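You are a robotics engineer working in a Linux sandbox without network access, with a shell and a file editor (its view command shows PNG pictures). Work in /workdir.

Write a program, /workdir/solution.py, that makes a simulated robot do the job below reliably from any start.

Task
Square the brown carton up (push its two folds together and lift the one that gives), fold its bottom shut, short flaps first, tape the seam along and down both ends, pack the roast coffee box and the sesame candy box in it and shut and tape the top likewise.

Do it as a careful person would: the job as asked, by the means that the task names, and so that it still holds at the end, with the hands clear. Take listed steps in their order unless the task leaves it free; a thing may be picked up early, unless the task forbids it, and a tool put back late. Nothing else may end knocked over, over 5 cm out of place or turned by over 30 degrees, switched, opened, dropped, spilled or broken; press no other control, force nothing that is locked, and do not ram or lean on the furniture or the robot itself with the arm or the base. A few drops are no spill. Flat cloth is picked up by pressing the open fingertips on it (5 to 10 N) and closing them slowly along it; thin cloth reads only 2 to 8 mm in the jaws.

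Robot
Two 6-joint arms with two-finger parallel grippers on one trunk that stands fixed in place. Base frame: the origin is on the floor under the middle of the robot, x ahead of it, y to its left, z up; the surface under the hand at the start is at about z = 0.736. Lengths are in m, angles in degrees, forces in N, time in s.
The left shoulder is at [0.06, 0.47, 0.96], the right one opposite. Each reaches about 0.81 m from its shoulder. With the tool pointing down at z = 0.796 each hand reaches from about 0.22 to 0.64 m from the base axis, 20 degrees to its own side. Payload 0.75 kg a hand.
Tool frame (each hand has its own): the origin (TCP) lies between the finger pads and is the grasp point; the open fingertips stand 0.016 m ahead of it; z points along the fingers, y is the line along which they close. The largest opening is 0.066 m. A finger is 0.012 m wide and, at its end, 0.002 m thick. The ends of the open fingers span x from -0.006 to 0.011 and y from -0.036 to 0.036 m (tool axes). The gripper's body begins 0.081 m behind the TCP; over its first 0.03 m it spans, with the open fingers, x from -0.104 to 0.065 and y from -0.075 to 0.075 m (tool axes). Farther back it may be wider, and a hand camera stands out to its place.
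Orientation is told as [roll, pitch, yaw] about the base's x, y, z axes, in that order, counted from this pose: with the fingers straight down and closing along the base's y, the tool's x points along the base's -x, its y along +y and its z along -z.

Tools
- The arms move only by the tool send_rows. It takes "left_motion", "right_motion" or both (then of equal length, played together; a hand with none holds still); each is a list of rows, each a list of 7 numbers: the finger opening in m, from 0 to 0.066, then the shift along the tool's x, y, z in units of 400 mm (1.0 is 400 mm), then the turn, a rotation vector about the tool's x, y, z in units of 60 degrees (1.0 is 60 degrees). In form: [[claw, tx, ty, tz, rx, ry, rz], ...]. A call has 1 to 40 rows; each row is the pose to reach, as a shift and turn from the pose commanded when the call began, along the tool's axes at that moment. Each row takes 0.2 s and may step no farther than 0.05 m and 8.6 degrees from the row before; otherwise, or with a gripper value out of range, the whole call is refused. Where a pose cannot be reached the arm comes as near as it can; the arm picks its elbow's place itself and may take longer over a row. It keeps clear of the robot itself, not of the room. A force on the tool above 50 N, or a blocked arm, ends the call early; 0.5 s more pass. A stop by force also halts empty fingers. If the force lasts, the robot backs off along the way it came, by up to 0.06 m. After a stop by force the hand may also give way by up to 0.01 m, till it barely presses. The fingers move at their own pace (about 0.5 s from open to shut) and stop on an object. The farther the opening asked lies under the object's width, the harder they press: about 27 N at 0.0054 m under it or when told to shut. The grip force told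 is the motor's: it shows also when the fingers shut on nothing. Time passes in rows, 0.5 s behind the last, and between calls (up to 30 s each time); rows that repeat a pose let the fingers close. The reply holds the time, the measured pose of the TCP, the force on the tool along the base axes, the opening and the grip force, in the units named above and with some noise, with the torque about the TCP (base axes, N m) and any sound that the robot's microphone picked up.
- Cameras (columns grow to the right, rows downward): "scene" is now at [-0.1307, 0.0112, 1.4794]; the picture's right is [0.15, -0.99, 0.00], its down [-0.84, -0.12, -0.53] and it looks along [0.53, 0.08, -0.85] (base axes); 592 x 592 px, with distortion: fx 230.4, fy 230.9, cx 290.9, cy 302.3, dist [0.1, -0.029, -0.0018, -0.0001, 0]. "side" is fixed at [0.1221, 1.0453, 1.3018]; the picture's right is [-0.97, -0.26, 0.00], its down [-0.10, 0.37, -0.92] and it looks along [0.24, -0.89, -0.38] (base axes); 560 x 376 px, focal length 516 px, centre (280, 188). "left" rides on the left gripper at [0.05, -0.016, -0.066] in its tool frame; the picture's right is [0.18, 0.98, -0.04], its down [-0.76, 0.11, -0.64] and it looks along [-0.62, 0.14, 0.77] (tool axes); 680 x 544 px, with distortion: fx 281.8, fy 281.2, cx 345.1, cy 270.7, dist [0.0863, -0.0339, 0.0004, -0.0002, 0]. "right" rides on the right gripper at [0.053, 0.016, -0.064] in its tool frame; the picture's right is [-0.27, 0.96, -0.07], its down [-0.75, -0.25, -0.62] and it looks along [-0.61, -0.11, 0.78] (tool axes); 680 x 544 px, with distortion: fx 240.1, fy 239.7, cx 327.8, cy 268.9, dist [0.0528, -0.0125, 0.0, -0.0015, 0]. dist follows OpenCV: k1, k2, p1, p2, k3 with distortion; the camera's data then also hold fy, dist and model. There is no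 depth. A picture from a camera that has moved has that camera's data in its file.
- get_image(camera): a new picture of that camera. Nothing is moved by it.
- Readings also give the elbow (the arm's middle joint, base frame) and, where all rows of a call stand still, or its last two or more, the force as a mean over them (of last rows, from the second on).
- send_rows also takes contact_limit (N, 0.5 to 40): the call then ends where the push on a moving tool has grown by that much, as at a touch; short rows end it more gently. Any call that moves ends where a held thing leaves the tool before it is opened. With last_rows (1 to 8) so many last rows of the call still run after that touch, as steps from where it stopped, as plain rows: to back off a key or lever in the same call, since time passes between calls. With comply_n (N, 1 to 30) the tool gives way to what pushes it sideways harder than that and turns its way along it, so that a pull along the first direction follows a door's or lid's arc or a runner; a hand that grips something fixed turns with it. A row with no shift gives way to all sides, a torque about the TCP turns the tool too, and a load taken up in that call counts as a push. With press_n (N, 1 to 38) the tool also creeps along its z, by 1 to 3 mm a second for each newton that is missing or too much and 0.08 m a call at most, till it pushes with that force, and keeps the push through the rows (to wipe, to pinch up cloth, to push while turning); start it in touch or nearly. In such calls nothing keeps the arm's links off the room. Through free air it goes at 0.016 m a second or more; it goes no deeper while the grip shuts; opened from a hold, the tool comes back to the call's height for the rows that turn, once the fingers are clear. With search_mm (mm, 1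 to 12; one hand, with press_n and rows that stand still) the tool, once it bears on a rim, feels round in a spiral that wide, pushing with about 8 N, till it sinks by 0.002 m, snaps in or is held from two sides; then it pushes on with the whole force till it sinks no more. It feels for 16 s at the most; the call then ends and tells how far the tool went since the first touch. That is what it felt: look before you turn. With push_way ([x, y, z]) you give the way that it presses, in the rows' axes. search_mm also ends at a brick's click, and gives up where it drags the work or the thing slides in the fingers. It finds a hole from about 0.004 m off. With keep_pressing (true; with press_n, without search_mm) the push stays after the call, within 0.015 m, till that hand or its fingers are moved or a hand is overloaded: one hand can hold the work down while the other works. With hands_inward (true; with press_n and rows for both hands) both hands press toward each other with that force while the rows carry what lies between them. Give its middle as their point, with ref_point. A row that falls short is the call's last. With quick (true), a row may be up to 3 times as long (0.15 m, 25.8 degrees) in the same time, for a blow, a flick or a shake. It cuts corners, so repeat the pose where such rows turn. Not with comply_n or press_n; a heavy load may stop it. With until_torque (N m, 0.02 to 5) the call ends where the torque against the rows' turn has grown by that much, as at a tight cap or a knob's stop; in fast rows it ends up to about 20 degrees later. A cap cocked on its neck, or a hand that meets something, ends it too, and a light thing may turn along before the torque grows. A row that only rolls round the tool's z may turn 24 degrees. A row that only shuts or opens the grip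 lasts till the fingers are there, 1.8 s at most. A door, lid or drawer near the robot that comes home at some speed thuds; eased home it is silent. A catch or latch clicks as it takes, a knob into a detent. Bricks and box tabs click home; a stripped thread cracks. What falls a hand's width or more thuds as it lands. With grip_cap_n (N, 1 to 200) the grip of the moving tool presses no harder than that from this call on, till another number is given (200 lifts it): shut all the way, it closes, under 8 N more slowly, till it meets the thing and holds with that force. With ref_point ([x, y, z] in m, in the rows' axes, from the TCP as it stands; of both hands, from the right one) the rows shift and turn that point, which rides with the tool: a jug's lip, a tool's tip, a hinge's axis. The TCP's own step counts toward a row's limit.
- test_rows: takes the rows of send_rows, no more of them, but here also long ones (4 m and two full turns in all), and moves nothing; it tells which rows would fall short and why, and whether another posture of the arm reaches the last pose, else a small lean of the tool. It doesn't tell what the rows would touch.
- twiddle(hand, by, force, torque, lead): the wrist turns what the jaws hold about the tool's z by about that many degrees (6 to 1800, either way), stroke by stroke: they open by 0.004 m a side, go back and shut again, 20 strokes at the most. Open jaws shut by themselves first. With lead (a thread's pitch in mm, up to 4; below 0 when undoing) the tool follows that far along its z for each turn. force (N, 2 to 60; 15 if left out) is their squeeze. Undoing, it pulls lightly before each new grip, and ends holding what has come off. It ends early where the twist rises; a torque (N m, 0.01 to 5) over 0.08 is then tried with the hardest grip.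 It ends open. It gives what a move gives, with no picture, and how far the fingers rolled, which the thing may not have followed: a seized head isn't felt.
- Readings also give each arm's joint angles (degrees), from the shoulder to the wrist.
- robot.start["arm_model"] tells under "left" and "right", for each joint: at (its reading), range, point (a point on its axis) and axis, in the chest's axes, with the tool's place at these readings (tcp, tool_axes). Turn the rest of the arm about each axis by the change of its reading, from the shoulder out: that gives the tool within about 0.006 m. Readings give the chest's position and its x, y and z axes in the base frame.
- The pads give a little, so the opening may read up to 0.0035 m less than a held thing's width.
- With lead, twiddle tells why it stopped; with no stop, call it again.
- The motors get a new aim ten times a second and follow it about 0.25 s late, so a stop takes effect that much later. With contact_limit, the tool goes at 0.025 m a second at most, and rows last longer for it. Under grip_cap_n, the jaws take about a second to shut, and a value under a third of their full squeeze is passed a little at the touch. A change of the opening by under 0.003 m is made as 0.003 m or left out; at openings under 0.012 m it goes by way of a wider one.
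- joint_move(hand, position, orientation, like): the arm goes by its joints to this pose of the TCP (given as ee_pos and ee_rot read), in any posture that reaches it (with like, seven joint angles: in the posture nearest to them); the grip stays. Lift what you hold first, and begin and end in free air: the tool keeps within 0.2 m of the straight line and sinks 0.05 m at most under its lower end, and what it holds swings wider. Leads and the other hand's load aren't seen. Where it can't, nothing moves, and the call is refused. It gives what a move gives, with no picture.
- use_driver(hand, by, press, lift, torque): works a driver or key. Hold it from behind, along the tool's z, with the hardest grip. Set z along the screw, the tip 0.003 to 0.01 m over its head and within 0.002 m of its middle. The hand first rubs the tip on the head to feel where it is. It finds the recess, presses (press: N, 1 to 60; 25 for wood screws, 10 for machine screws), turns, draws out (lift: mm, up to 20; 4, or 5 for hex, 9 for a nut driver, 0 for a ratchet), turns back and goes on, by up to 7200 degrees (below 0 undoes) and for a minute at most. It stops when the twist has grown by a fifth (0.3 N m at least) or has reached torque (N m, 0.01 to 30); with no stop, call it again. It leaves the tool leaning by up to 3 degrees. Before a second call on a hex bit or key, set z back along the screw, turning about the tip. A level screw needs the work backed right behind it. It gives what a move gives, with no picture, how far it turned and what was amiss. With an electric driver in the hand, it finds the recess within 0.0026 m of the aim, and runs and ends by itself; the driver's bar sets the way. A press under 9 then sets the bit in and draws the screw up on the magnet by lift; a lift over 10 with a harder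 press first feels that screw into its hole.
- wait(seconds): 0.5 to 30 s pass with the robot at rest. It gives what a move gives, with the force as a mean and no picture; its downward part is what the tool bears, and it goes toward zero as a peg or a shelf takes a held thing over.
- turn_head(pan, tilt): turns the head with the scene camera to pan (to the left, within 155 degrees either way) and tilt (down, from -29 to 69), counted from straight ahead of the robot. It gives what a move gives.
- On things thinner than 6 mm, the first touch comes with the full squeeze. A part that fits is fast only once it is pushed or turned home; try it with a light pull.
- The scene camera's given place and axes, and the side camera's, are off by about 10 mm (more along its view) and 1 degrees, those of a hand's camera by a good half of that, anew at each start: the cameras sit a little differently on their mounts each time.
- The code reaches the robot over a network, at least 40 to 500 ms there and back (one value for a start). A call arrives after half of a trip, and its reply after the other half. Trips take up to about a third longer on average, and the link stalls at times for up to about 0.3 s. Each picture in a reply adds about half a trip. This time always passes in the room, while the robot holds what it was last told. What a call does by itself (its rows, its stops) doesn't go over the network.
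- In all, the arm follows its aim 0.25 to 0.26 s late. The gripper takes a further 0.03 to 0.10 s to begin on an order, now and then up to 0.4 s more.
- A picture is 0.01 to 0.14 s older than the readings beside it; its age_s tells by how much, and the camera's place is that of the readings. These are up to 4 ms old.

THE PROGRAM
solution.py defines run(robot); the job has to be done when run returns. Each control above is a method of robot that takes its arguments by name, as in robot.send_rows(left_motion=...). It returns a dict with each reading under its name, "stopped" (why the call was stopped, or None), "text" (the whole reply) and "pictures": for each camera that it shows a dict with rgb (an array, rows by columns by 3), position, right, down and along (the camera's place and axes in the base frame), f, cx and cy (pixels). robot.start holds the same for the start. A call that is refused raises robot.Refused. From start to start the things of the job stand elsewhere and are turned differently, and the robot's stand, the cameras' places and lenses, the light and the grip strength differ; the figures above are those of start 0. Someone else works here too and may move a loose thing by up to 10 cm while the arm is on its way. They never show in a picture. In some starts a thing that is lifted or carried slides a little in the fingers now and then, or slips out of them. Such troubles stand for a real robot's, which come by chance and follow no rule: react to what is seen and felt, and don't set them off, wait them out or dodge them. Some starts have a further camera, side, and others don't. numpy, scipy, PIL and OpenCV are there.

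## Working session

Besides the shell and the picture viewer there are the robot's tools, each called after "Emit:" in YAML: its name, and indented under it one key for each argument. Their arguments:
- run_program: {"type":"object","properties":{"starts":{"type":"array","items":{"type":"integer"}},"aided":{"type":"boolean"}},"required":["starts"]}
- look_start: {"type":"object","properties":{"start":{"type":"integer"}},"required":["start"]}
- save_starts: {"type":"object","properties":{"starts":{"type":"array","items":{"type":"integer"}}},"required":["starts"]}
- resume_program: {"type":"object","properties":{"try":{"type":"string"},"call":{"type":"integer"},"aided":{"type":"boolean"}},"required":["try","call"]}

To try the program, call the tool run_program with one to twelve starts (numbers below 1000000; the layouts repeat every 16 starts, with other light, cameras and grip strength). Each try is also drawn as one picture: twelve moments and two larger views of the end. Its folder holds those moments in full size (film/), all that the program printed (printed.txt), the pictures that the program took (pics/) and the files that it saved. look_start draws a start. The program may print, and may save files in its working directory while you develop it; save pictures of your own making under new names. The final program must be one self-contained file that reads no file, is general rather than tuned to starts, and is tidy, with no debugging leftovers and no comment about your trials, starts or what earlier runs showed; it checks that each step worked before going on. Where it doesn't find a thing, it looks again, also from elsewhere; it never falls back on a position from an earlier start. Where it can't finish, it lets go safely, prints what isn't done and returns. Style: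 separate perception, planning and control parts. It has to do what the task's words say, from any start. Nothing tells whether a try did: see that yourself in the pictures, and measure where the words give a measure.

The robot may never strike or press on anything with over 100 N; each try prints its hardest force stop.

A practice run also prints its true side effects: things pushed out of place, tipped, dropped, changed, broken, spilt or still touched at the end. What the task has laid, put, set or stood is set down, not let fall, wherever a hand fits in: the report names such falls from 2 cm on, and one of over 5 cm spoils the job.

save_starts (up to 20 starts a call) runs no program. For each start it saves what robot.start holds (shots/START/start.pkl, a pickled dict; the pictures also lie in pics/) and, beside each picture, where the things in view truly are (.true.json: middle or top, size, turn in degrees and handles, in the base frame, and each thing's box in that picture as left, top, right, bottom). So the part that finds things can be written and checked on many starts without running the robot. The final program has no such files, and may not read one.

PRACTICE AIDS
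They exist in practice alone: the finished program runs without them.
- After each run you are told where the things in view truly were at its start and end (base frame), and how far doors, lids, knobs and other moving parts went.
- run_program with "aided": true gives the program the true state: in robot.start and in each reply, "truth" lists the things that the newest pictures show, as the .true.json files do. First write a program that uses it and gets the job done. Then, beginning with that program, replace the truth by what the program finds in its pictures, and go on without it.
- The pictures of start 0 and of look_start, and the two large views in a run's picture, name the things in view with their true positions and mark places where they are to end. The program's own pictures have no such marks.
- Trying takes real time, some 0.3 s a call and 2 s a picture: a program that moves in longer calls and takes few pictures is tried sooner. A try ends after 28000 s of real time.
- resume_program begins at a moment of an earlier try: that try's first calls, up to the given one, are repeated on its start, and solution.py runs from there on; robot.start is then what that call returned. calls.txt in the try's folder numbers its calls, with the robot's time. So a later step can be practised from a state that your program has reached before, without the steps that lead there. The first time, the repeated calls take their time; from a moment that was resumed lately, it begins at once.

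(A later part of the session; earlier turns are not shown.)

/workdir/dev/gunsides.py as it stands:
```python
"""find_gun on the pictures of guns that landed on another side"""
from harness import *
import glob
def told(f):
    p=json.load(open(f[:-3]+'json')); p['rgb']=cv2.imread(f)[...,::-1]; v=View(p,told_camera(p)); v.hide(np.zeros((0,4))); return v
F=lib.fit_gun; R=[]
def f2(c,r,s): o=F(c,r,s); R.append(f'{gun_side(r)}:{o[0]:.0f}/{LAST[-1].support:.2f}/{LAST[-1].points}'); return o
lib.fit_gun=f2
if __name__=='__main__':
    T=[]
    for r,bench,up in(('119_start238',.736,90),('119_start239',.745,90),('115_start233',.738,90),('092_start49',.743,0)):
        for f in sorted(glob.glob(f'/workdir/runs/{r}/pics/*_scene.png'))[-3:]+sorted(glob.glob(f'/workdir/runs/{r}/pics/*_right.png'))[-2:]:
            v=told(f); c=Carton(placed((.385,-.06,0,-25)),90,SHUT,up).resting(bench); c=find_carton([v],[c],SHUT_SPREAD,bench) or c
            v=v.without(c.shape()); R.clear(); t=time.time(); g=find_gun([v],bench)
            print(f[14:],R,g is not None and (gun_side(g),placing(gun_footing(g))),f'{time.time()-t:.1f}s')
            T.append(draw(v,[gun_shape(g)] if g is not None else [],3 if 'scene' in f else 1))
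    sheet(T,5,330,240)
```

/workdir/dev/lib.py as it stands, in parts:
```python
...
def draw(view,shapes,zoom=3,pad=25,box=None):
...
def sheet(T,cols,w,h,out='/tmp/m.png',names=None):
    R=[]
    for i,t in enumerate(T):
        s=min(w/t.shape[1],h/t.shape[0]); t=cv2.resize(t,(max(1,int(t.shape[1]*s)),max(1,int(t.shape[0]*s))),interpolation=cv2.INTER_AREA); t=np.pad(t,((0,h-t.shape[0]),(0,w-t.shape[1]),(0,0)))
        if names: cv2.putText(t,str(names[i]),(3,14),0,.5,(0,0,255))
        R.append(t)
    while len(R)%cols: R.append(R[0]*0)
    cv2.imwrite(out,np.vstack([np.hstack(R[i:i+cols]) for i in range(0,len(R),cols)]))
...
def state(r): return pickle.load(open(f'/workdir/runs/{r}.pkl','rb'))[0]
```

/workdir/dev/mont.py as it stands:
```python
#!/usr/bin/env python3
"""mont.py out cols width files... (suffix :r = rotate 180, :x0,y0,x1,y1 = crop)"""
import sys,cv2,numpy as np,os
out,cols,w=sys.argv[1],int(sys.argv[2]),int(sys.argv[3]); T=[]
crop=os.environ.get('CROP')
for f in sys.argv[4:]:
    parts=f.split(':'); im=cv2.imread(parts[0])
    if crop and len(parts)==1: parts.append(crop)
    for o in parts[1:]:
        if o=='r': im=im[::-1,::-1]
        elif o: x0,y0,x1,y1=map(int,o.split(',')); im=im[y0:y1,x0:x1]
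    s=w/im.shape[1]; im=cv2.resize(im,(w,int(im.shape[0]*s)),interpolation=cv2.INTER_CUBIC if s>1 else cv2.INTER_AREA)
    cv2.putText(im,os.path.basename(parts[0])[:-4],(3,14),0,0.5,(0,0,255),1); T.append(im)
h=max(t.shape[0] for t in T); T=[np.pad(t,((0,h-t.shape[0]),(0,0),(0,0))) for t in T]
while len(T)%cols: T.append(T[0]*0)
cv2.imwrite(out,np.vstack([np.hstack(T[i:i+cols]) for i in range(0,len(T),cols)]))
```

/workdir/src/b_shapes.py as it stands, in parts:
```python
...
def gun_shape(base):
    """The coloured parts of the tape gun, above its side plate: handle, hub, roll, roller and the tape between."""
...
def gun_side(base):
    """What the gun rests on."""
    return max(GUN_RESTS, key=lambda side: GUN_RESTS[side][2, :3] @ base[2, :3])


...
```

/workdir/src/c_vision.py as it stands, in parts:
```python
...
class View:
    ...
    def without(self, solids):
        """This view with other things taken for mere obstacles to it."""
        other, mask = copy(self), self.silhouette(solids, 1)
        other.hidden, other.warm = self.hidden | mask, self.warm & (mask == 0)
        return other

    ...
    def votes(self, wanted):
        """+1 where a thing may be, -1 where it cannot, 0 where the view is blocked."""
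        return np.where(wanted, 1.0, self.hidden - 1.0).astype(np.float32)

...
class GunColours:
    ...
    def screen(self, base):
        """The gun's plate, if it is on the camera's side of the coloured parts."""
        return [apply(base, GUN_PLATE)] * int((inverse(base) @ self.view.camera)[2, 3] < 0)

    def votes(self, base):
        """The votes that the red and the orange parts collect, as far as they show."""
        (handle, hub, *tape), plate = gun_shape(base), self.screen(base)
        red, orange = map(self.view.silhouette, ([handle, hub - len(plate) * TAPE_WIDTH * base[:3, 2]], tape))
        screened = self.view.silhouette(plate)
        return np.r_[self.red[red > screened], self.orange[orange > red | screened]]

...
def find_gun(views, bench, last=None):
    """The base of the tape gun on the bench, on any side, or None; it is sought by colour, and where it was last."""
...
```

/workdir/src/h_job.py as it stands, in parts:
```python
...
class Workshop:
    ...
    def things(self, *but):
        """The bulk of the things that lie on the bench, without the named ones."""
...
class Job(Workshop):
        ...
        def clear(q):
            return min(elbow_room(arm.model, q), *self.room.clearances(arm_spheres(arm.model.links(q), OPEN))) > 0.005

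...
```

Emit:
run_program:
  starts: [86,83,90,94,80,88]
  aided: true

```text
start 86: the program ran to its end; ended at 1538 s after 794 calls; force stops 0; side effects: gift carton back bottom is still touched; gift carton front bottom is still touched; picture: runs/122_start86/film.png
truly, at the start (base frame, m): brown carton middle [0.5, -0.165, 0.733], turned -107.0 degrees; roast coffee box middle [0.357, 0.103, 0.76], turned 47.0 degrees; brown carton inside top [0.457, -0.152, 0.81], turned -107.0 degrees; sesame candy box middle [0.501, 0.174, 0.751], turned -91.0 degrees; brown carton back bottom flap middle [0.371, -0.282, 0.742], turned to 0.0 degrees (shut 90.0, open 0.0); brown carton back wall middle [0.456, -0.308, 0.742], turned to 178.0 degrees (shut 90.0, open 0.0); brown carton right bottom flap middle [0.364, -0.317, 0.735], turned to -0.0 degrees (shut 90.0, open 0.0); brown carton front bottom flap middle [0.415, -0.139, 0.733], turned to 0.0 degrees (shut 90.0, open 0.0); brown carton left bottom flap middle [0.429, -0.107, 0.739], turned to 0.0 degrees (shut 90.0, open 0.0); brown carton back top flap middle [0.541, -0.335, 0.742], turned to 0.0 degrees (shut 90.0, open 0.0); brown carton left wall middle [0.51, -0.132, 0.739], turned to 2.0 degrees (shut 90.0, open 0.0); yellow lantern pane middle [0.437, 0.927, 0.791], turned -85.0 degrees; brown carton front top flap middle [0.585, -0.191, 0.733], turned to 0.0 degrees (shut 90.0, open 0.0); brown carton left top flap middle [0.591, -0.157, 0.739], turned to 0.0 degrees (shut 90.0, open 0.0); red lantern pane middle [0.494, 0.931, 0.791], turned -85.0 degrees; green lantern pane middle [0.547, 0.936, 0.791], turned -85.0 degrees
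truly, at the end (base frame, m): brown carton middle [0.352, -0.126, 0.858], turned -24.0 degrees; roast coffee box middle [0.516, 0.452, 0.76], turned 177.0 degrees; brown carton inside top [0.384, -0.056, 0.902], turned -24.0 degrees; sesame candy box middle [0.349, 0.36, 0.751], turned -21.0 degrees; brown carton left bottom flap middle [0.319, -0.028, 0.904], turned to 90.0 degrees (shut 90.0, open 0.0); brown carton front bottom flap middle [0.368, -0.091, 0.908], turned to 90.3 degrees (shut 90.0, open 0.0); brown carton back bottom flap middle [0.406, -0.023, 0.908], turned to 90.3 degrees (shut 90.0, open 0.0); brown carton left wall middle [0.285, -0.011, 0.857], turned to 87.4 degrees (shut 90.0, open 0.0); brown carton back wall middle [0.422, 0.011, 0.857], turned to 92.6 degrees (shut 90.0, open 0.0); brown carton right bottom flap middle [0.455, -0.086, 0.904], turned to 90.0 degrees (shut 90.0, open 0.0); brown carton left top flap middle [0.285, -0.011, 0.772], turned to 0.0 degrees (shut 90.0, open 0.0); brown carton back top flap middle [0.42, 0.008, 0.769], turned to 5.7 degrees (shut 90.0, open 0.0); brown carton front top flap middle [0.352, -0.126, 0.769], turned to 0.3 degrees (shut 90.0, open 0.0); brown carton right wall middle [0.489, -0.103, 0.857], turned to 87.4 degrees (shut 90.0, open 0.0); brown carton right top flap middle [0.488, -0.103, 0.773], turned to 1.3 degrees (shut 90.0, open 0.0); red tape gun middle [0.52, -0.522, 0.76], turned 4.0 degrees
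truly, parts that move: brown carton back bottom flap turns from 90 (shut) to 0 (open) degrees: 0 at the start, -25.5 to 90.6 on the way, 90.3 at the end; brown carton back wall turns from 90 (shut) to 0 (open) degrees: 178 at the start, 45 to 178 on the way, 92.6 at the end; brown carton right bottom flap turns from 90 (shut) to 0 (open) degrees: -0 at the start, -0.8 to 102.2 on the way, 90 at the end; brown carton front bottom flap turns from 90 (shut) to 0 (open) degrees: 0 at the start, -83.1 to 90.3 on the way, 90.3 at the end; brown carton left bottom flap turns from 90 (shut) to 0 (open) degrees: 0 at the start, -4.9 to 98.9 on the way, 90 at the end; brown carton back top flap turns from 90 (shut) to 0 (open) degrees: 0 at the start, 0 to 6.4 on the way, 5.7 at the end; brown carton left wall turns from 90 (shut) to 0 (open) degrees: 2 at the start, 2 to 135 on the way, 87.4 at the end; brown carton front top flap turns from 90 (shut) to 0 (open) degrees: 0 at the start, -3 to 1.6 on the way, 0.3 at the end
reached fold 357 667.3
drop 0 373 hub@[ 41 -25]h20 hub@[ 45 -45]h-20 back@[ 44 -48]h-17 plate@[ 45 -47]h-19 plate@[ 52 -53]h0
drop 1 462 plate@[ 63 -26]h134 plate@[ 56 -33]h130 plate@[ 52 -53]h1
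drop 2 512 plate@[ 66 -26]h138 plate@[ 58 -33]h135 plate@[ 52 -53]h2
drop 3 562 hub@[ 66 -38]h-164 hub@[ 58 -42]h-165 hub@[ 48 -45]h-168 back@[ 48 -40]h-164 plate@[ 49 -40]h-165 plate@[ 52 -53]h-80 plate@[ 52 -53]h4
drop 4 678 hub@[ 69 -59]h172 hub@[ 60 -54]h175 hub@[ 52 -50]h177 hub@[ 45 -45]h-19 hub@[ 44 -45]h-20 back@[ 43 -49]h-18 plate@[ 44 -48]h-19 plate@[ 52 -52]h5

start 83: the program ran to its end; ended at 517 s after 331 calls; force stops 0; side effects: gift carton back bottom is still touched; gift carton front bottom is still touched; picture: runs/122_start83/film.png
truly, at the start (base frame, m): brown carton middle [0.497, 0.006, 0.736], turned -99.0 degrees; roast coffee box middle [0.394, 0.18, 0.766], turned 160.0 degrees; brown carton inside top [0.453, 0.013, 0.813], turned -99.0 degrees; sesame candy box middle [0.571, 0.158, 0.755], turned 174.0 degrees; brown carton left bottom flap middle [0.419, 0.054, 0.742], turned to 0.0 degrees (shut 90.0, open 0.0); brown carton front bottom flap middle [0.41, 0.02, 0.736], turned to 0.0 degrees (shut 90.0, open 0.0); brown carton back bottom flap middle [0.386, -0.128, 0.745], turned to 0.0 degrees (shut 90.0, open 0.0); brown carton left wall middle [0.503, 0.041, 0.742], turned to 2.0 degrees (shut 90.0, open 0.0); brown carton right bottom flap middle [0.384, -0.163, 0.739], turned to -0.0 degrees (shut 90.0, open 0.0); brown carton back wall middle [0.473, -0.142, 0.745], turned to 178.0 degrees (shut 90.0, open 0.0); brown carton left top flap middle [0.587, 0.027, 0.742], turned to 0.0 degrees (shut 90.0, open 0.0); brown carton right wall middle [0.468, -0.177, 0.739], turned to 2.0 degrees (shut 90.0, open 0.0); brown carton front top flap middle [0.585, -0.008, 0.736], turned to 0.0 degrees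 (shut 90.0, open 0.0); brown carton back top flap middle [0.561, -0.156, 0.745], turned to 0.0 degrees (shut 90.0, open 0.0); brown carton right top flap middle [0.552, -0.19, 0.739], turned to -0.0 degrees (shut 90.0, open 0.0)
truly, at the end (base frame, m): brown carton middle [0.37, -0.14, 0.861], turned -24.0 degrees; roast coffee box middle [0.559, 0.401, 0.766], turned 172.0 degrees; brown carton inside top [0.4, -0.07, 0.905], turned -24.0 degrees; sesame candy box middle [0.38, 0.506, 0.755], turned -173.0 degrees; brown carton left bottom flap middle [0.335, -0.043, 0.907], turned to 90.0 degrees (shut 90.0, open 0.0); brown carton front bottom flap middle [0.385, -0.105, 0.911], turned to 90.3 degrees (shut 90.0, open 0.0); brown carton back bottom flap middle [0.422, -0.037, 0.911], turned to 90.3 degrees (shut 90.0, open 0.0); brown carton left wall middle [0.301, -0.026, 0.861], turned to 87.5 degrees (shut 90.0, open 0.0); brown carton back wall middle [0.437, -0.002, 0.861], turned to 92.5 degrees (shut 90.0, open 0.0); brown carton right bottom flap middle [0.471, -0.099, 0.907], turned to 90.0 degrees (shut 90.0, open 0.0); brown carton left top flap middle [0.301, -0.026, 0.776], turned to 0.0 degrees (shut 90.0, open 0.0); brown carton back top flap middle [0.436, -0.003, 0.772], turned to 2.7 degrees (shut 90.0, open 0.0); brown carton front top flap middle [0.37, -0.14, 0.772], turned to 0.2 degrees (shut 90.0, open 0.0); brown carton right wall middle [0.506, -0.116, 0.861], turned to 87.5 degrees (shut 90.0, open 0.0); brown carton right top flap middle [0.506, -0.116, 0.776], turned to -0.0 degrees (shut 90.0, open 0.0)
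truly, parts that move: brown carton left bottom flap turns from 90 (shut) to 0 (open) degrees: 0 at the start, -4.8 to 104.8 on the way, 90 at the end; brown carton front bottom flap turns from 90 (shut) to 0 (open) degrees: 0 at the start, -83.4 to 90.3 on the way, 90.3 at the end; brown carton back bottom flap turns from 90 (shut) to 0 (open) degrees: 0 at the start, -22.7 to 90.6 on the way, 90.3 at the end; brown carton left wall turns from 90 (shut) to 0 (open) degrees: 2 at the start, 2 to 135 on the way, 87.5 at the end; brown carton right bottom flap turns from 90 (shut) to 0 (open) degrees: -0 at the start, -0.7 to 104.7 on the way, 90 at the end; brown carton back wall turns from 90 (shut) to 0 (open) degrees: 178 at the start, 45 to 178 on the way, 92.5 at the end; brown carton left top flap turns from 90 (shut) to 0 (open) degrees: 0 at the start, 0 to 0 on the way, 0 at the end; brown carton right wall turns from 90 (shut) to 0 (open) degrees: 2 at the start, 2 to 135 on the way, 87.5 at the end
reached fold 300 464.0
  retry 318 the right hand cannot reach [ 0.7  -0.21  0.81]
  retry 323 the right hand cannot reach [ 0.7  -0.21  0.81]
  retry 328 the right hand cannot reach [ 0.7  -0.21  0.81]
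drop 0 LOST 316 hub@[ 77 -12]h-76 hub@[ 78 -12]h-77 hub@[ 78 -12]h-78

start 90: the program ran to its end; ended at 1653 s after 845 calls; force stops 0; side effects: gift carton back bottom is still touched; gift carton front bottom is still touched; picture: runs/122_start90/film.png
truly, at the start (base frame, m): brown carton middle [0.313, 0.001, 0.746], turned -93.0 degrees; roast coffee box middle [0.466, 0.203, 0.773], turned -127.0 degrees; brown carton inside top [0.269, 0.003, 0.823], turned -93.0 degrees; sesame candy box middle [0.344, 0.19, 0.764], turned -109.0 degrees; brown carton back wall middle [0.306, -0.149, 0.756], turned to 178.0 degrees (shut 90.0, open 0.0); brown carton back top flap middle [0.395, -0.153, 0.756], turned to 0.0 degrees (shut 90.0, open 0.0); brown carton front top flap middle [0.402, -0.004, 0.746], turned to 0.0 degrees (shut 90.0, open 0.0); brown carton left wall middle [0.315, 0.036, 0.753], turned to 2.0 degrees (shut 90.0, open 0.0); brown carton left top flap middle [0.4, 0.032, 0.753], turned to 0.0 degrees (shut 90.0, open 0.0); brown carton back bottom flap middle [0.217, -0.145, 0.756], turned to 0.0 degrees (shut 90.0, open 0.0); brown carton front bottom flap middle [0.225, 0.005, 0.746], turned to 0.0 degrees (shut 90.0, open 0.0); brown carton left bottom flap middle [0.23, 0.04, 0.753], turned to 0.0 degrees (shut 90.0, open 0.0); carton leaflet middle [0.656, -0.028, 0.877], turned -97.0 degrees
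truly, at the end (base frame, m): brown carton middle [0.352, -0.128, 0.871], turned -25.0 degrees; roast coffee box middle [0.353, 0.375, 0.773], turned 161.0 degrees; brown carton inside top [0.384, -0.058, 0.916], turned -25.0 degrees; sesame candy box middle [0.416, 0.509, 0.764], turned 6.0 degrees; brown carton left bottom flap middle [0.32, -0.03, 0.918], turned to 90.0 degrees (shut 90.0, open 0.0); brown carton front bottom flap middle [0.368, -0.093, 0.922], turned to 90.3 degrees (shut 90.0, open 0.0); brown carton back bottom flap middle [0.406, -0.026, 0.922], turned to 90.3 degrees (shut 90.0, open 0.0); brown carton left wall middle [0.285, -0.013, 0.871], turned to 87.7 degrees (shut 90.0, open 0.0); brown carton back wall middle [0.422, 0.009, 0.871], turned to 92.3 degrees (shut 90.0, open 0.0); brown carton right bottom flap middle [0.455, -0.089, 0.918], turned to 90.0 degrees (shut 90.0, open 0.0); brown carton left top flap middle [0.285, -0.013, 0.786], turned to 0.0 degrees (shut 90.0, open 0.0); brown carton front top flap middle [0.353, -0.128, 0.782], turned to 0.6 degrees (shut 90.0, open 0.0); brown carton back top flap middle [0.421, 0.008, 0.782], turned to 2.6 degrees (shut 90.0, open 0.0); brown carton right wall middle [0.489, -0.106, 0.871], turned to 87.7 degrees (shut 90.0, open 0.0); brown carton right top flap middle [0.489, -0.106, 0.786], turned to -0.0 degrees (shut 90.0, open 0.0); carton leaflet middle [0.684, 0.001, 0.877], turned -90.0 degrees
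truly, parts that move: brown carton back wall turns from 90 (shut) to 0 (open) degrees: 178 at the start, 45 to 178 on the way, 92.3 at the end; brown carton back top flap turns from 90 (shut) to 0 (open) degrees: 0 at the start, -1.2 to 5.6 on the way, 2.6 at the end; brown carton front top flap turns from 90 (shut) to 0 (open) degrees: 0 at the start, -0.7 to 6.5 on the way, 0.6 at the end; brown carton left wall turns from 90 (shut) to 0 (open) degrees: 2 at the start, 2 to 135 on the way, 87.7 at the end; brown carton left top flap turns from 90 (shut) to 0 (open) degrees: 0 at the start, 0 to 0 on the way, 0 at the end; brown carton back bottom flap turns from 90 (shut) to 0 (open) degrees: 0 at the start, -24.1 to 90.5 on the way, 90.3 at the end; brown carton front bottom flap turns from 90 (shut) to 0 (open) degrees: 0 at the start, -82.1 to 90.3 on the way, 90.3 at the end; brown carton left bottom flap turns from 90 (shut) to 0 (open) degrees: 0 at the start, -4.9 to 102.8 on the way, 90 at the end
reached fold 302 567.5
drop 0 318 plate@[ 62 -32]h166 plate@[ 54 -38]h162 plate@[ 49 -46]h-25
drop 1 369 plate@[ 55 -32]h26 plate@[ 49 -46]h-25
STOP 451 swing:132<park:152<restore_gun:698 right hand out of reach, approached as far as the arm can: row 9 (row 9: the arm can't take that pose from this posture; short by 0.015 m and 3.0 degrees)
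drop 2 405 hub@[ 59 -26]h-1 hub@[ 52 -33]h-3 hub@[ 42 -46]h-20 back@[ 41 -48]h-10 plate@[ 41 -47]h-11 plate@[ 49 -46]h-25
  retry 616 the tape gun is not back in its place
  retry 729 the tape gun is not back in its place
  retry 842 the tape gun is not back in its place
drop 3 LOST 506 back@[ 65 -27]h160 back@[ 65 -27]h160 back@[ 65 -27]h160 back@[ 65 -27]h160 back@[ 65 -27]h160 back@[ 65 -27]h160 back@[ 65 -27]h160 back@[ 65 -27]h160 back@[ 65 -27]h161 back@[ 65 -26]h162 back@[ 65 -26]h162 back@[ 65 -27]h160 back@[ 65 -27]h161 back@[ 65 -27]h161 back@[ 65 -27]h160 back@[ 65 -27]h162 back@[ 65 -27]h161 back@[ 65 -27]h160 back@[ 65 -27]h160 back@[ 65 -27]h160 back@[ 65 -27]h160 back@[ 65 -27]h162 back@[ 65 -27]h161 back@[ 65 -27]h160 back@[ 65 -27]h160 back@[ 65 -27]h160 back@[ 65 -27]h160 back@[ 65 -27]h162 back@[ 65 -26]h162 back@[ 65 -27]h161

start 94: the program ran to its end; ended at 841 s after 495 calls; force stops 0; side effects: gift carton back bottom is still touched; gift carton front bottom is still touched; picture: runs/122_start94/film.png
truly, at the start (base frame, m): brown carton middle [0.327, -0.134, 0.738], turned -95.0 degrees; roast coffee box middle [0.301, 0.06, 0.766], turned -4.0 degrees; brown carton inside top [0.282, -0.13, 0.814], turned -95.0 degrees; sesame candy box middle [0.468, -0.005, 0.756], turned -4.0 degrees; brown carton left wall middle [0.33, -0.099, 0.744], turned to 2.0 degrees (shut 90.0, open 0.0); brown carton left top flap middle [0.415, -0.106, 0.744], turned to 0.0 degrees (shut 90.0, open 0.0); brown carton left bottom flap middle [0.245, -0.091, 0.744], turned to 0.0 degrees (shut 90.0, open 0.0); brown carton back top flap middle [0.402, -0.291, 0.747], turned to 0.0 degrees (shut 90.0, open 0.0); brown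 carton front top flap middle [0.415, -0.141, 0.738], turned to 0.0 degrees (shut 90.0, open 0.0); brown carton front bottom flap middle [0.238, -0.126, 0.738], turned to 0.0 degrees (shut 90.0, open 0.0); red tape gun middle [0.432, -0.59, 0.765], turned -2.0 degrees; brown carton back wall middle [0.314, -0.283, 0.747], turned to 178.0 degrees (shut 90.0, open 0.0); brown carton back bottom flap middle [0.225, -0.275, 0.747], turned to 0.0 degrees (shut 90.0, open 0.0)
truly, at the end (base frame, m): brown carton middle [0.363, -0.142, 0.862], turned -27.0 degrees; roast coffee box middle [0.59, 0.358, 0.766], turned -12.0 degrees; brown carton inside top [0.398, -0.073, 0.907], turned -27.0 degrees; sesame candy box middle [0.353, 0.344, 0.756], turned -25.0 degrees; brown carton left bottom flap middle [0.335, -0.043, 0.909], turned to 90.0 degrees (shut 90.0, open 0.0); brown carton left wall middle [0.301, -0.024, 0.862], turned to 87.5 degrees (shut 90.0, open 0.0); brown carton front bottom flap middle [0.38, -0.108, 0.913], turned to 90.3 degrees (shut 90.0, open 0.0); brown carton back bottom flap middle [0.421, -0.042, 0.913], turned to 90.3 degrees (shut 90.0, open 0.0); brown carton back wall middle [0.439, -0.008, 0.862], turned to 92.5 degrees (shut 90.0, open 0.0); brown carton right bottom flap middle [0.467, -0.107, 0.909], turned to 90.0 degrees (shut 90.0, open 0.0); brown carton left top flap middle [0.302, -0.024, 0.777], turned to 0.0 degrees (shut 90.0, open 0.0); brown carton front top flap middle [0.363, -0.141, 0.774], turned to 0.7 degrees (shut 90.0, open 0.0); brown carton back top flap middle [0.439, -0.008, 0.774], turned to 0.4 degrees (shut 90.0, open 0.0); brown carton right wall middle [0.5, -0.126, 0.862], turned to 87.5 degrees (shut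 90.0, open 0.0); brown carton right top flap middle [0.5, -0.126, 0.778], turned to -0.0 degrees (shut 90.0, open 0.0); red tape gun middle [0.398, -0.394, 0.763], turned -4.0 degrees
truly, parts that move: brown carton left wall turns from 90 (shut) to 0 (open) degrees: 2 at the start, 2 to 135 on the way, 87.5 at the end; brown carton left top flap turns from 90 (shut) to 0 (open) degrees: 0 at the start, 0 to 0 on the way, 0 at the end; brown carton left bottom flap turns from 90 (shut) to 0 (open) degrees: 0 at the start, -5.1 to 107.1 on the way, 90 at the end; brown carton back top flap turns from 90 (shut) to 0 (open) degrees: 0 at the start, -0.2 to 3 on the way, 0.4 at the end; brown carton front top flap turns from 90 (shut) to 0 (open) degrees: 0 at the start, -0.9 to 1.6 on the way, 0.7 at the end; brown carton front bottom flap turns from 90 (shut) to 0 (open) degrees: 0 at the start, -82.9 to 90.3 on the way, 90.3 at the end; brown carton back wall turns from 90 (shut) to 0 (open) degrees: 178 at the start, 45 to 178 on the way, 92.5 at the end; brown carton back bottom flap turns from 90 (shut) to 0 (open) degrees: 0 at the start, -24.8 to 90.6 on the way, 90.3 at the end
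STOP 297 fold_short_flaps:538<fold:591 stopped in row 1 (left hand): the held thing left the tool; the commanded pose is now the measured one
reached fold 359 586.1
  retry 450 the tape gun is not to be seen
STOP 469 drag_gun:621<slide_gun:635<restore_gun:697 right hand out of reach, approached as far as the arm can: row 1 (row 1: the arm would meet the robot's body; short by 0.012 m and 1.0 degrees)
  retry 469 a pose was out of reach
STOP 472 swing:132<park:152<let_go:925 right hand out of reach, approached as far as the arm can: row 1 (row 1: the arm would meet the other arm; short by 0.032 m and 4.0 degrees)
STOP 490 drag_gun:621<slide_gun:635<restore_gun:697 right hand out of reach, approached as far as the arm can: row 1 (row 1: the arm would meet the robot's body; short by 0.013 m and 1.0 degrees)
  retry 490 a pose was out of reach
STOP 492 clear_hand:914<let_go:920 right hand out of reach, approached as far as the arm can: row 4 (row 4: the arm would meet the other arm; short by 0.007 m and 0.0 degrees)
drop 0 LOST 375 back@[ 60 -30]h162 back@[ 57 -35]h172 hub@[ 48 -45]h99 hub@[ 42 -45]h-21 hub@[12  5]h-48 hub@[13  6]h-49

start 80: the program ran to its end; ended at 1145 s after 580 calls; force stops 0; side effects: gift carton back bottom is still touched; gift carton front bottom is still touched; picture: runs/122_start80/film.png
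truly, at the start (base frame, m): roast coffee box middle [0.576, 0.08, 0.768], turned -14.0 degrees; brown carton inside top [0.383, -0.102, 0.815], turned -113.0 degrees; sesame candy box middle [0.372, 0.085, 0.758], turned -22.0 degrees; brown carton back wall middle [0.366, -0.258, 0.747], turned to 178.0 degrees (shut 90.0, open 0.0); brown carton back bottom flap middle [0.284, -0.224, 0.747], turned to 0.0 degrees (shut 90.0, open 0.0); brown carton right bottom flap middle [0.274, -0.258, 0.741], turned to -0.0 degrees (shut 90.0, open 0.0); brown carton back top flap middle [0.448, -0.292, 0.747], turned to 0.0 degrees (shut 90.0, open 0.0); brown carton front bottom flap middle [0.342, -0.085, 0.738], turned to 0.0 degrees (shut 90.0, open 0.0); brown carton left wall middle [0.437, -0.087, 0.744], turned to 2.0 degrees (shut 90.0, open 0.0); brown carton left bottom flap middle [0.359, -0.054, 0.744], turned to 0.0 degrees (shut 90.0, open 0.0); brown carton front top flap middle [0.506, -0.153, 0.738], turned to 0.0 degrees (shut 90.0, open 0.0); brown carton left top flap middle [0.516, -0.119, 0.744], turned to 0.0 degrees (shut 90.0, open 0.0); yellow lantern pane middle [0.601, 0.911, 0.791], turned -97.0 degrees; red tape gun middle [0.417, -0.532, 0.765], turned -29.0 degrees; carton leaflet middle [0.728, -0.26, 0.869], turned -95.0 degrees; red lantern pane middle [0.653, 0.905, 0.791], turned -97.0 degrees
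truly, at the end (base frame, m): brown carton middle [0.362, -0.129, 0.863], turned -24.0 degrees; roast coffee box middle [0.583, 0.394, 0.768], turned -8.0 degrees; brown carton inside top [0.393, -0.059, 0.907], turned -24.0 degrees; sesame candy box middle [0.387, 0.421, 0.758], turned -8.0 degrees; brown carton left bottom flap middle [0.327, -0.029, 0.909], turned to 90.0 degrees (shut 90.0, open 0.0); brown carton front bottom flap middle [0.378, -0.094, 0.913], turned to 90.3 degrees (shut 90.0, open 0.0); brown carton left wall middle [0.293, -0.013, 0.863], turned to 89.0 degrees (shut 90.0, open 0.0); brown carton back bottom flap middle [0.411, -0.024, 0.913], turned to 90.3 degrees (shut 90.0, open 0.0); brown carton back wall middle [0.427, 0.011, 0.863], turned to 91.0 degrees (shut 90.0, open 0.0); brown carton right bottom flap middle [0.462, -0.089, 0.909], turned to 90.0 degrees (shut 90.0, open 0.0); brown carton left top flap middle [0.293, -0.013, 0.778], turned to 0.0 degrees (shut 90.0, open 0.0); brown carton front top flap middle [0.362, -0.128, 0.774], turned to 0.7 degrees (shut 90.0, open 0.0); brown carton back top flap middle [0.426, 0.008, 0.774], turned to 3.6 degrees (shut 90.0, open 0.0); brown carton right wall middle [0.497, -0.105, 0.863], turned to 89.0 degrees (shut 90.0, open 0.0); brown carton right top flap middle [0.497, -0.105, 0.778], turned to -0.0 degrees (shut 90.0, open 0.0); red tape gun middle [0.416, -0.45, 0.786], turned -19.0 degrees
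truly, parts that move: brown carton back wall turns from 90 (shut) to 0 (open) degrees: 178 at the start, 45 to 178 on the way, 91 at the end; brown carton back bottom flap turns from 90 (shut) to 0 (open) degrees: 0 at the start, -24.6 to 90.7 on the way, 90.3 at the end; brown carton right bottom flap turns from 90 (shut) to 0 (open) degrees: -0 at the start, -0.3 to 104.6 on the way, 90 at the end; brown carton back top flap turns from 90 (shut) to 0 (open) degrees: 0 at the start, -0.4 to 6.1 on the way, 3.6 at the end; brown carton front bottom flap turns from 90 (shut) to 0 (open) degrees: 0 at the start, -82.5 to 90.3 on the way, 90.3 at the end; brown carton left wall turns from 90 (shut) to 0 (open) degrees: 2 at the start, 2 to 135 on the way, 89 at the end; brown carton left bottom flap turns from 90 (shut) to 0 (open) degrees: 0 at the start, -5 to 102.1 on the way, 90 at the end; brown carton front top flap turns from 90 (shut) to 0 (open) degrees: 0 at the start, -0.7 to 2 on the way, 0.7 at the end
STOP 83 swing:132<travel:139<put_box:283 stopped in row 5 (left hand): the held thing left the tool; the commanded pose is now the measured one
84 Trying again, because stopped in row 5 (left hand): the held thing left the tool; the comm
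reached fold 384 720.1
drop 0 400 plate@[ 53 -26]h-115 plate@[ 47 -33]h-121 plate@[ 41 -54]h-28
  retry 498 the right hand cannot reach [ 0.3  -0.42  0.87]
  retry 562 the right hand cannot reach [ 0.34 -0.43  0.8 ]
  retry 576 the right hand cannot reach [ 0.35 -0.43  0.8 ]
drop 1 LOST 448 hub@[ 61 -51]h144 hub@[ 52 -50]h146 hub@[ 36 -45]h-20 back@[ 30 -56]h21 back@[ 31 -56]h18 back@[ 31 -55]h17 back@[ 36 -47]h30 back@[ 40 -48]h-20 back@[ 40 -48]h-20

start 88: the program ran to its end; ended at 756 s after 424 calls; force stops 0; side effects: gift carton back bottom is still touched; gift carton front bottom is still touched; picture: runs/122_start88/film.png
truly, at the start (base frame, m): brown carton middle [0.355, -0.161, 0.733], turned -106.0 degrees; roast coffee box middle [0.484, 0.013, 0.759], turned -1.0 degrees; brown carton inside top [0.312, -0.149, 0.809], turned -106.0 degrees; sesame candy box middle [0.359, 0.098, 0.75], turned 5.0 degrees; brown carton back wall middle [0.313, -0.305, 0.742], turned to 178.0 degrees (shut 90.0, open 0.0); brown carton back top flap middle [0.399, -0.329, 0.742], turned to 0.0 degrees (shut 90.0, open 0.0); brown carton front top flap middle [0.44, -0.185, 0.733], turned to 0.0 degrees (shut 90.0, open 0.0); brown carton left wall middle [0.364, -0.127, 0.739], turned to 2.0 degrees (shut 90.0, open 0.0); brown carton left top flap middle [0.446, -0.15, 0.739], turned to 0.0 degrees (shut 90.0, open 0.0); brown carton left bottom flap middle [0.283, -0.104, 0.739], turned to 0.0 degrees (shut 90.0, open 0.0); brown carton back bottom flap middle [0.228, -0.281, 0.742], turned to 0.0 degrees (shut 90.0, open 0.0); brown carton front bottom flap middle [0.269, -0.136, 0.733], turned to 0.0 degrees (shut 90.0,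 open 0.0); carton leaflet middle [0.701, -0.285, 0.864], turned -92.0 degrees; red tape gun middle [0.355, -0.547, 0.76], turned 5.0 degrees
truly, at the end (base frame, m): brown carton middle [0.359, -0.134, 0.857], turned -22.0 degrees; roast coffee box middle [0.335, 0.408, 0.759], turned -12.0 degrees; brown carton inside top [0.388, -0.063, 0.902], turned -22.0 degrees; sesame candy box middle [0.529, 0.41, 0.75], turned -8.0 degrees; brown carton left bottom flap middle [0.322, -0.038, 0.904], turned to 90.0 degrees (shut 90.0, open 0.0); brown carton front bottom flap middle [0.373, -0.099, 0.908], turned to 90.3 degrees (shut 90.0, open 0.0); brown carton left wall middle [0.287, -0.022, 0.857], turned to 87.8 degrees (shut 90.0, open 0.0); brown carton back bottom flap middle [0.407, -0.03, 0.908], turned to 90.3 degrees (shut 90.0, open 0.0); brown carton back wall middle [0.422, 0.006, 0.857], turned to 92.2 degrees (shut 90.0, open 0.0); brown carton right bottom flap middle [0.459, -0.091, 0.904], turned to 90.0 degrees (shut 90.0, open 0.0); brown carton left top flap middle [0.287, -0.022, 0.772], turned to -0.0 degrees (shut 90.0, open 0.0); brown carton front top flap middle [0.359, -0.134, 0.769], turned to 0.7 degrees (shut 90.0, open 0.0); brown carton back top flap middle [0.422, 0.005, 0.769], turned to 1.5 degrees (shut 90.0, open 0.0); brown carton right wall middle [0.494, -0.107, 0.857], turned to 87.8 degrees (shut 90.0, open 0.0); brown carton right top flap middle [0.493, -0.107, 0.773], turned to 0.5 degrees (shut 90.0, open 0.0); red tape gun middle [0.454, -0.258, 0.758], turned -103.0 degrees
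truly, parts that move: brown carton back wall turns from 90 (shut) to 0 (open) degrees: 178 at the start, 45 to 178 on the way, 92.2 at the end; brown carton back top flap turns from 90 (shut) to 0 (open) degrees: 0 at the start, -0.1 to 3 on the way, 1.5 at the end; brown carton front top flap turns from 90 (shut) to 0 (open) degrees: 0 at the start, -0.5 to 1 on the way, 0.7 at the end; brown carton left wall turns from 90 (shut) to 0 (open) degrees: 2 at the start, 2 to 135 on the way, 87.8 at the end; brown carton left top flap turns from 90 (shut) to 0 (open) degrees: 0 at the start, 0 to 0 on the way, -0 at the end; brown carton left bottom flap turns from 90 (shut) to 0 (open) degrees: 0 at the start, -5.2 to 107.4 on the way, 90 at the end; brown carton back bottom flap turns from 90 (shut) to 0 (open) degrees: 0 at the start, -24.7 to 90.6 on the way, 90.3 at the end; brown carton front bottom flap turns from 90 (shut) to 0 (open) degrees: 0 at the start, -82.8 to 90.3 on the way, 90.3 at the end
reached fold 356 635.9
  retry 395 the tape gun is not to be seen
  retry 408 the tape gun is not to be seen
  retry 421 the tape gun is not to be seen
drop 0 LOST 385
```

```bash
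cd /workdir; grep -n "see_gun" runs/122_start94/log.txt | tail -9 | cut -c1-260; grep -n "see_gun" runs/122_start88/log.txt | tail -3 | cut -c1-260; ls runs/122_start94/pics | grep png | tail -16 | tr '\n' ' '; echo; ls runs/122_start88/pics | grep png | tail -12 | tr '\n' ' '
```

```text
271:377 see_gun [restore_gun:694] [ 0.606 -0.291  0.784] 162 err [1 1 0] handle [2 2 0] sup [0.28, 0.39, 0.16, 0.96, 0.52] 1.1s
281:388 see_gun [restore_gun:694] [ 0.573 -0.343  0.784] 172 err [1 1 0] handle [1 3 0] sup [0.31, 0.22, 0.21, 0.96, 0.36, 0.22] 1.1s
291:399 see_gun [restore_gun:694] [ 0.483 -0.449  0.792] 99 err [1 0 1] handle [-1 -1  4] sup [0.27, 0.4, 0.93, 0.39, 0.42, 0.33] 1.1s
293:403 see_gun [grip_gun:600<slide_gun:636<restore_gun:697] [ 0.484 -0.449  0.792] 99 err [2 0 1] handle [1 0 4] sup [0.25, 0.19, 0.74, 0.27, 0.16, 0.75] 1.6s
308:419 see_gun [restore_gun:694] [ 0.421 -0.45   0.792] -21 err [ 3 -2  1] handle [ 3 -2  4] sup [0.6, 0.23, 0.98, 0.32, 0.28, 0.98] 1.1s
310:423 see_gun [grip_gun:600<slide_gun:636<restore_gun:697] [ 0.421 -0.449  0.792] -21 err [ 3 -1  1] handle [4 0 4] sup [0.3, 0.31, 0.88, 0.18, 0.17, 0.87] 1.6s
328:450 see_gun [restore_gun:694] FAILED (the tape gun is not to be seen) guess  sup [0.65, 0.32, 0.74, 0.5, 0.12, 0.06, 0.58, 0.31, 0.74, 0.46, 0.1, 0.06, 0.27, 0.14, 1.0, 0.0, 0.0, 0.18, 0.43, 0.08, 0.35, 0.26, 0.18, 0.0] 4.4s
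336:466 see_gun [restore_gun:694] [0.124 0.054 0.792] -48 err [-278  444    1] handle [-236  501    4] sup [0.62, 0.32, 0.71, 0.5, 0.14, 0.06, 0.66, 0.31, 0.74, 0.52, 0.14, 0.06, 0.28, 0.1, 0.85, 0.0, 0.0, 0.16, 0.09, 0.12, 0.56, 0.24, 0.14, 0.0] 4.4s
352:487 see_gun [restore_gun:694] [0.137 0.064 0.792] -49 err [-264  453    1] handle [-222  512    4] sup [0.65, 0.29, 0.76, 0.53, 0.13, 0.0, 0.61, 0.31, 0.76, 0.51, 0.14, 0.0, 0.29, 0.1, 0.96, 0.0, 0.0, 0.0, 0.14, 0.15, 0.29, 0.24, 0.21, 0.75] 4.4s
284:395 see_gun [restore_gun:694] FAILED (the tape gun is not to be seen) guess  sup [0.44, 0.8, 0.57, 0.2, 0.32, 0.44, 0.8, 0.57, 0.2, 0.29, 0.39, 0.41, 0.36, 0.37, 0.0] 3.1s
292:408 see_gun [restore_gun:694] FAILED (the tape gun is not to be seen) guess  sup [0.43, 0.8, 0.94, 0.2, 0.27, 0.44, 0.8, 0.94, 0.2, 0.27, 0.12, 0.41, 0.36, 0.37, 0.0] 3.2s
300:421 see_gun [restore_gun:694] FAILED (the tape gun is not to be seen) guess  sup [0.44, 0.8, 0.94, 0.19, 0.24, 0.43, 0.8, 0.94, 0.2, 0.28, 0.06, 0.4, 0.39, 0.37, 0.0] 3.0s
479_scene.png 480_right.png 483_scene.png 484_right.png 490_scene.png 493_scene.png 496_scene.png 497_right.png 500_scene.png 501_right.png 511_scene.png 514_scene.png 517_scene.png 518_right.png 521_scene.png 522_right.png 
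426_scene.png 429_scene.png 432_scene.png 433_right.png 439_scene.png 442_scene.png 445_scene.png 446_right.png 452_scene.png 455_scene.png 458_scene.png 459_right.png 
```

```bash
cd /workdir && python3 dev/mont.py /tmp/m.png 3 480 runs/122_start94/pics/514_scene.png:340,180,560,360 runs/122_start94/pics/518_right.png runs/122_start94/pics/522_right.png runs/122_start88/pics/455_scene.png:260,170,480,350 runs/122_start88/pics/459_right.png $(ls runs/122_start90/v5[2-3]*_gun.png | head -1)
```

```text
(no output)
```

View /tmp/m.png

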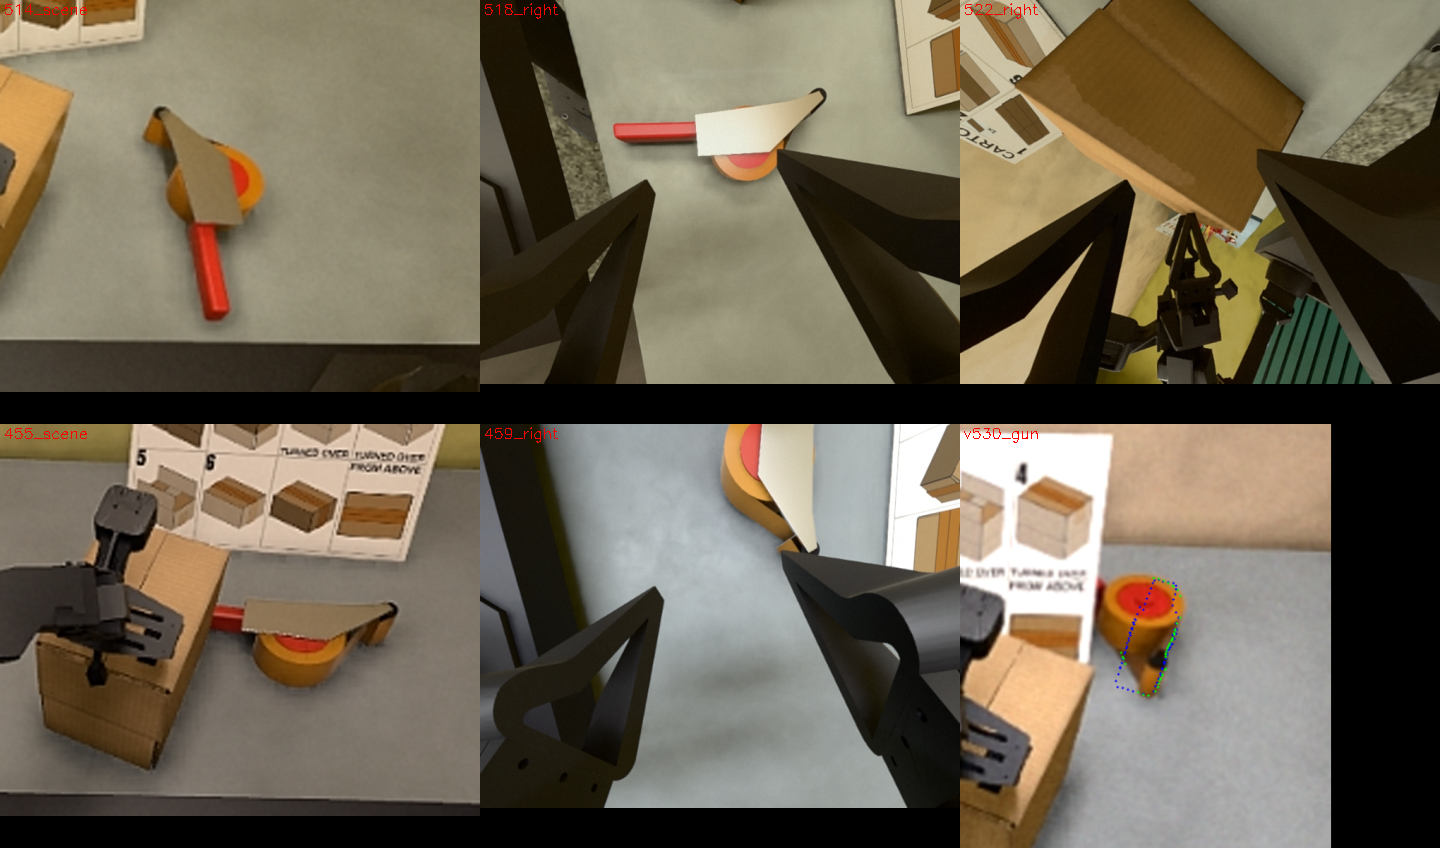

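```bash
cd /workdir/dev && cat > /tmp/t.py <<'E'
import sys; sys.path.insert(0,'/workdir/dev')
from gunsides import *
F2=lib.fit_gun; B=[]
def f3(c,r,s):
    o=F2(c,r,s); v=c[0].votes(o[1])
    if gun_side(r)=='hub': B.append((o[1],c[0])); print('  hub',(v>0).sum(),(v<0).sum(),len(v),round(LAST[-1].support,2),LAST[-1].points)
    return o
lib.fit_gun=f3; T=[]
for r,n in(('94','514_scene'),('94','518_right'),('88','455_scene'),('88','459_right')):
    J=state(f'122_start{r}/fold'); v=told(f'/workdir/runs/122_start{r}/pics/{n}.png')
    if 'scene' in n: v.camera=J.sight.scene_camera
    v=v.without(J.things('tape gun')); R.clear(); g=find_gun([v],J.room.bench); print(r,n,R); b,c=B[-1]
    z=4 if 'scene' in n else 2
    T.append(draw(v.without(c.screen(b)),[gun_shape(b)],z)); w=copy(v); w.rgb=np.dstack([c.red*.5+.5,c.orange*.5+.5,c.orange*0+.5]); T.append(draw(w,[gun_shape(b)],z))
sheet(T,4,380,330)
E
python3 /tmp/t.py; grep -n "retry" -B9 ../runs/122_start80/log.txt | cut -c1-170 | head -34
```

```text
  hub 986 104 1271 0.96 92
94 514_scene ['plate:0/0.67/30', 'belly:0/0.31/12', 'hub:555/0.96/92', 'back:0/0.42/15', 'nose:-0/0.14/13']
  hub 2843 1714 6030 0.7 39
94 518_right ['plate:-0/0.24/26', 'belly:-0/0.09/5', 'hub:-238/0.70/39', 'back:0/0.00/0', 'nose:0/0.00/0']
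  hub 0 0 944 0.25 1
88 455_scene ['plate:-0/0.43/43', 'belly:0/0.00/0', 'hub:0/0.25/1', 'back:-0/0.20/15', 'nose:-0/0.25/20']
  hub 1526 734 2437 0.39 9
88 459_right ['plate:0/0.36/8', 'belly:-0/0.41/9', 'hub:0/0.39/9', 'back:-0/0.41/9', 'nose:0/0.00/0']
369-  490 952s [grip_gun:604<slide_gun:636<restore_gun:697] r [ 312 -400  763] lag[ 0 -1  0] F[ 1 -1  2] g49.7/0N
370-  491 954s [grip_gun:605<slide_gun:636<restore_gun:697] r [ 312 -400  762] lag[1 0 1] F[0 1 3] g21.8/32N
371-  492 956s [slide_gun:637<restore_gun:697] r [ 310 -406  781] lag[2 0 3] F[ 4  1 -6] g21.8/33N
372-  493 958s [slide_gun:637<restore_gun:697] r [ 312 -410  798] lag[0 2 1] F[1 0 0] g21.8/33N
373-  494 960s [slide_gun:637<restore_gun:697] r [ 310 -413  806] lag[-1  1  1] F[-2  2 -1] g21.8/33N
374-  495 962s [slide_gun:637<restore_gun:697] r [ 308 -417  805] lag[-1  1  1] F[-1  2 -1] g21.8/33N
375-  496 963s [slide_gun:637<restore_gun:697] r [ 308 -417  804] lag[-1  0  1] F[-1  1 -1] g21.8/33N
376-  497 964s [release_gun:613<slide_gun:638<restore_gun:697] r [ 307 -417  803] lag[0 1 2] F[-1  2 -2] g21.8/33N
377-  498 966s [release_gun:614<slide_gun:638<restore_gun:697] r [ 306 -417  804] lag[0 0 2] F[-1  1  0] g65.9/1N
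378:  retry 498 the right hand cannot reach [ 0.3  -0.42  0.87]
--
425-  551 1070s [release_gun:615<slide_gun:638<restore_gun:697] r [ 345 -425  867] lag[-2 -1  0] F[ 0 -1 -3] g65.7/0N
426-  552 1077s [swing:132<park:152<restore_gun:698] r [ 356 -550 1122] lag[-1  0 -2] F[ 0  1 -2] g65.7/0N
427-554 see_gun [restore_gun:694] [ 0.401 -0.479  0.785] -20 err [ 0 -2 -1] handle [1 0 0] sup [0.32, 0.48, 0.39, 0.89, 0.39, 0.89] 1.2s
428-  555 1087s [swing:132<travel:139<grip_gun:599] r [ 344 -429  887] lag[ 0  0 -1] F[ 1 -1  1] g65.7/0N
429-558 see_gun [grip_gun:600<slide_gun:636<restore_gun:697] [ 0.402 -0.479  0.785] -20 err [ 2 -3 -1] handle [3 0 0] sup [0.5, 0.33, 0.25, 0.79, 0.31, 0.78] 1.6s
430-  559 1092s [grip_gun:603<slide_gun:636<restore_gun:697] r [ 344 -428  842] lag[ 1 -1  0] F[2 0 2] g62.6/0N
431-  560 1095s [grip_gun:604<slide_gun:636<restore_gun:697] r [ 341 -427  797] lag[0 0 0] F[1 0 2] g62.6/0N
432-  561 1097s [grip_gun:604<slide_gun:636<restore_gun:697] r [ 346 -427  786] lag[-1 -1  0] F[-3 -1  2] g62.6/0N
433-  562 1099s [grip_gun:605<slide_gun:636<restore_gun:697] r [ 347 -428  786] lag[-2  0  0] F[-1  0  2] g33.7/33N
434:  retry 562 the right hand cannot reach [ 0.34 -0.43  0.8 ]
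--
437-  565 1104s [clear_hand:914<let_go:920] r [ 323 -421  850] lag[1 0 2] F[ 1  1 -4] g58.7/0N
438-  566 1111s [swing:132<park:152<let_go:925] r [ 356 -551 1122] lag[-1  1 -2] F[ 0  0 -3] g58.7/0N
439-568 see_gun [restore_gun:694] [ 0.404 -0.48   0.785] -20 err [ 1 -2 -1] handle [ 1 -1  0] sup [0.33, 0.49, 0.38, 0.89, 0.39, 0.89] 1.1s
440-  569 1121s [swing:132<travel:139<grip_gun:599] r [ 346 -429  887] lag[1 0 0] F[1 0 3] g65.7/0N
441-572 see_gun [grip_gun:600<slide_gun:636<restore_gun:697] [ 0.405 -0.481  0.785] -21 err [ 3 -3 -1] handle [ 3 -1  0] sup [0.5, 0.29, 0.27, 0.82, 0.33, 0.82] 1.6s
442-  573 1126s [grip_gun:603<slide_gun:636<restore_gun:697] r [ 347 -430  842] lag[ 1  0 -1] F[1 0 3] g62.6/0N
443-  574 1129s [grip_gun:604<slide_gun:636<restore_gun:697] r [ 344 -428  798] lag[0 0 0] F[1 0 2] g62.6/0N
444-  575 1131s [grip_gun:604<slide_gun:636<restore_gun:697] r [ 348 -429  787] lag[ 0 -1 -1] F[-3 -1  2] g62.6/0N
445-  576 1133s [grip_gun:605<slide_gun:636<restore_gun:697] r [ 349 -428  786] lag[-1 -1  0] F[-3  1  1] g33.7/33N
446:  retry 576 the right hand cannot reach [ 0.35 -0.43  0.8 ]
```

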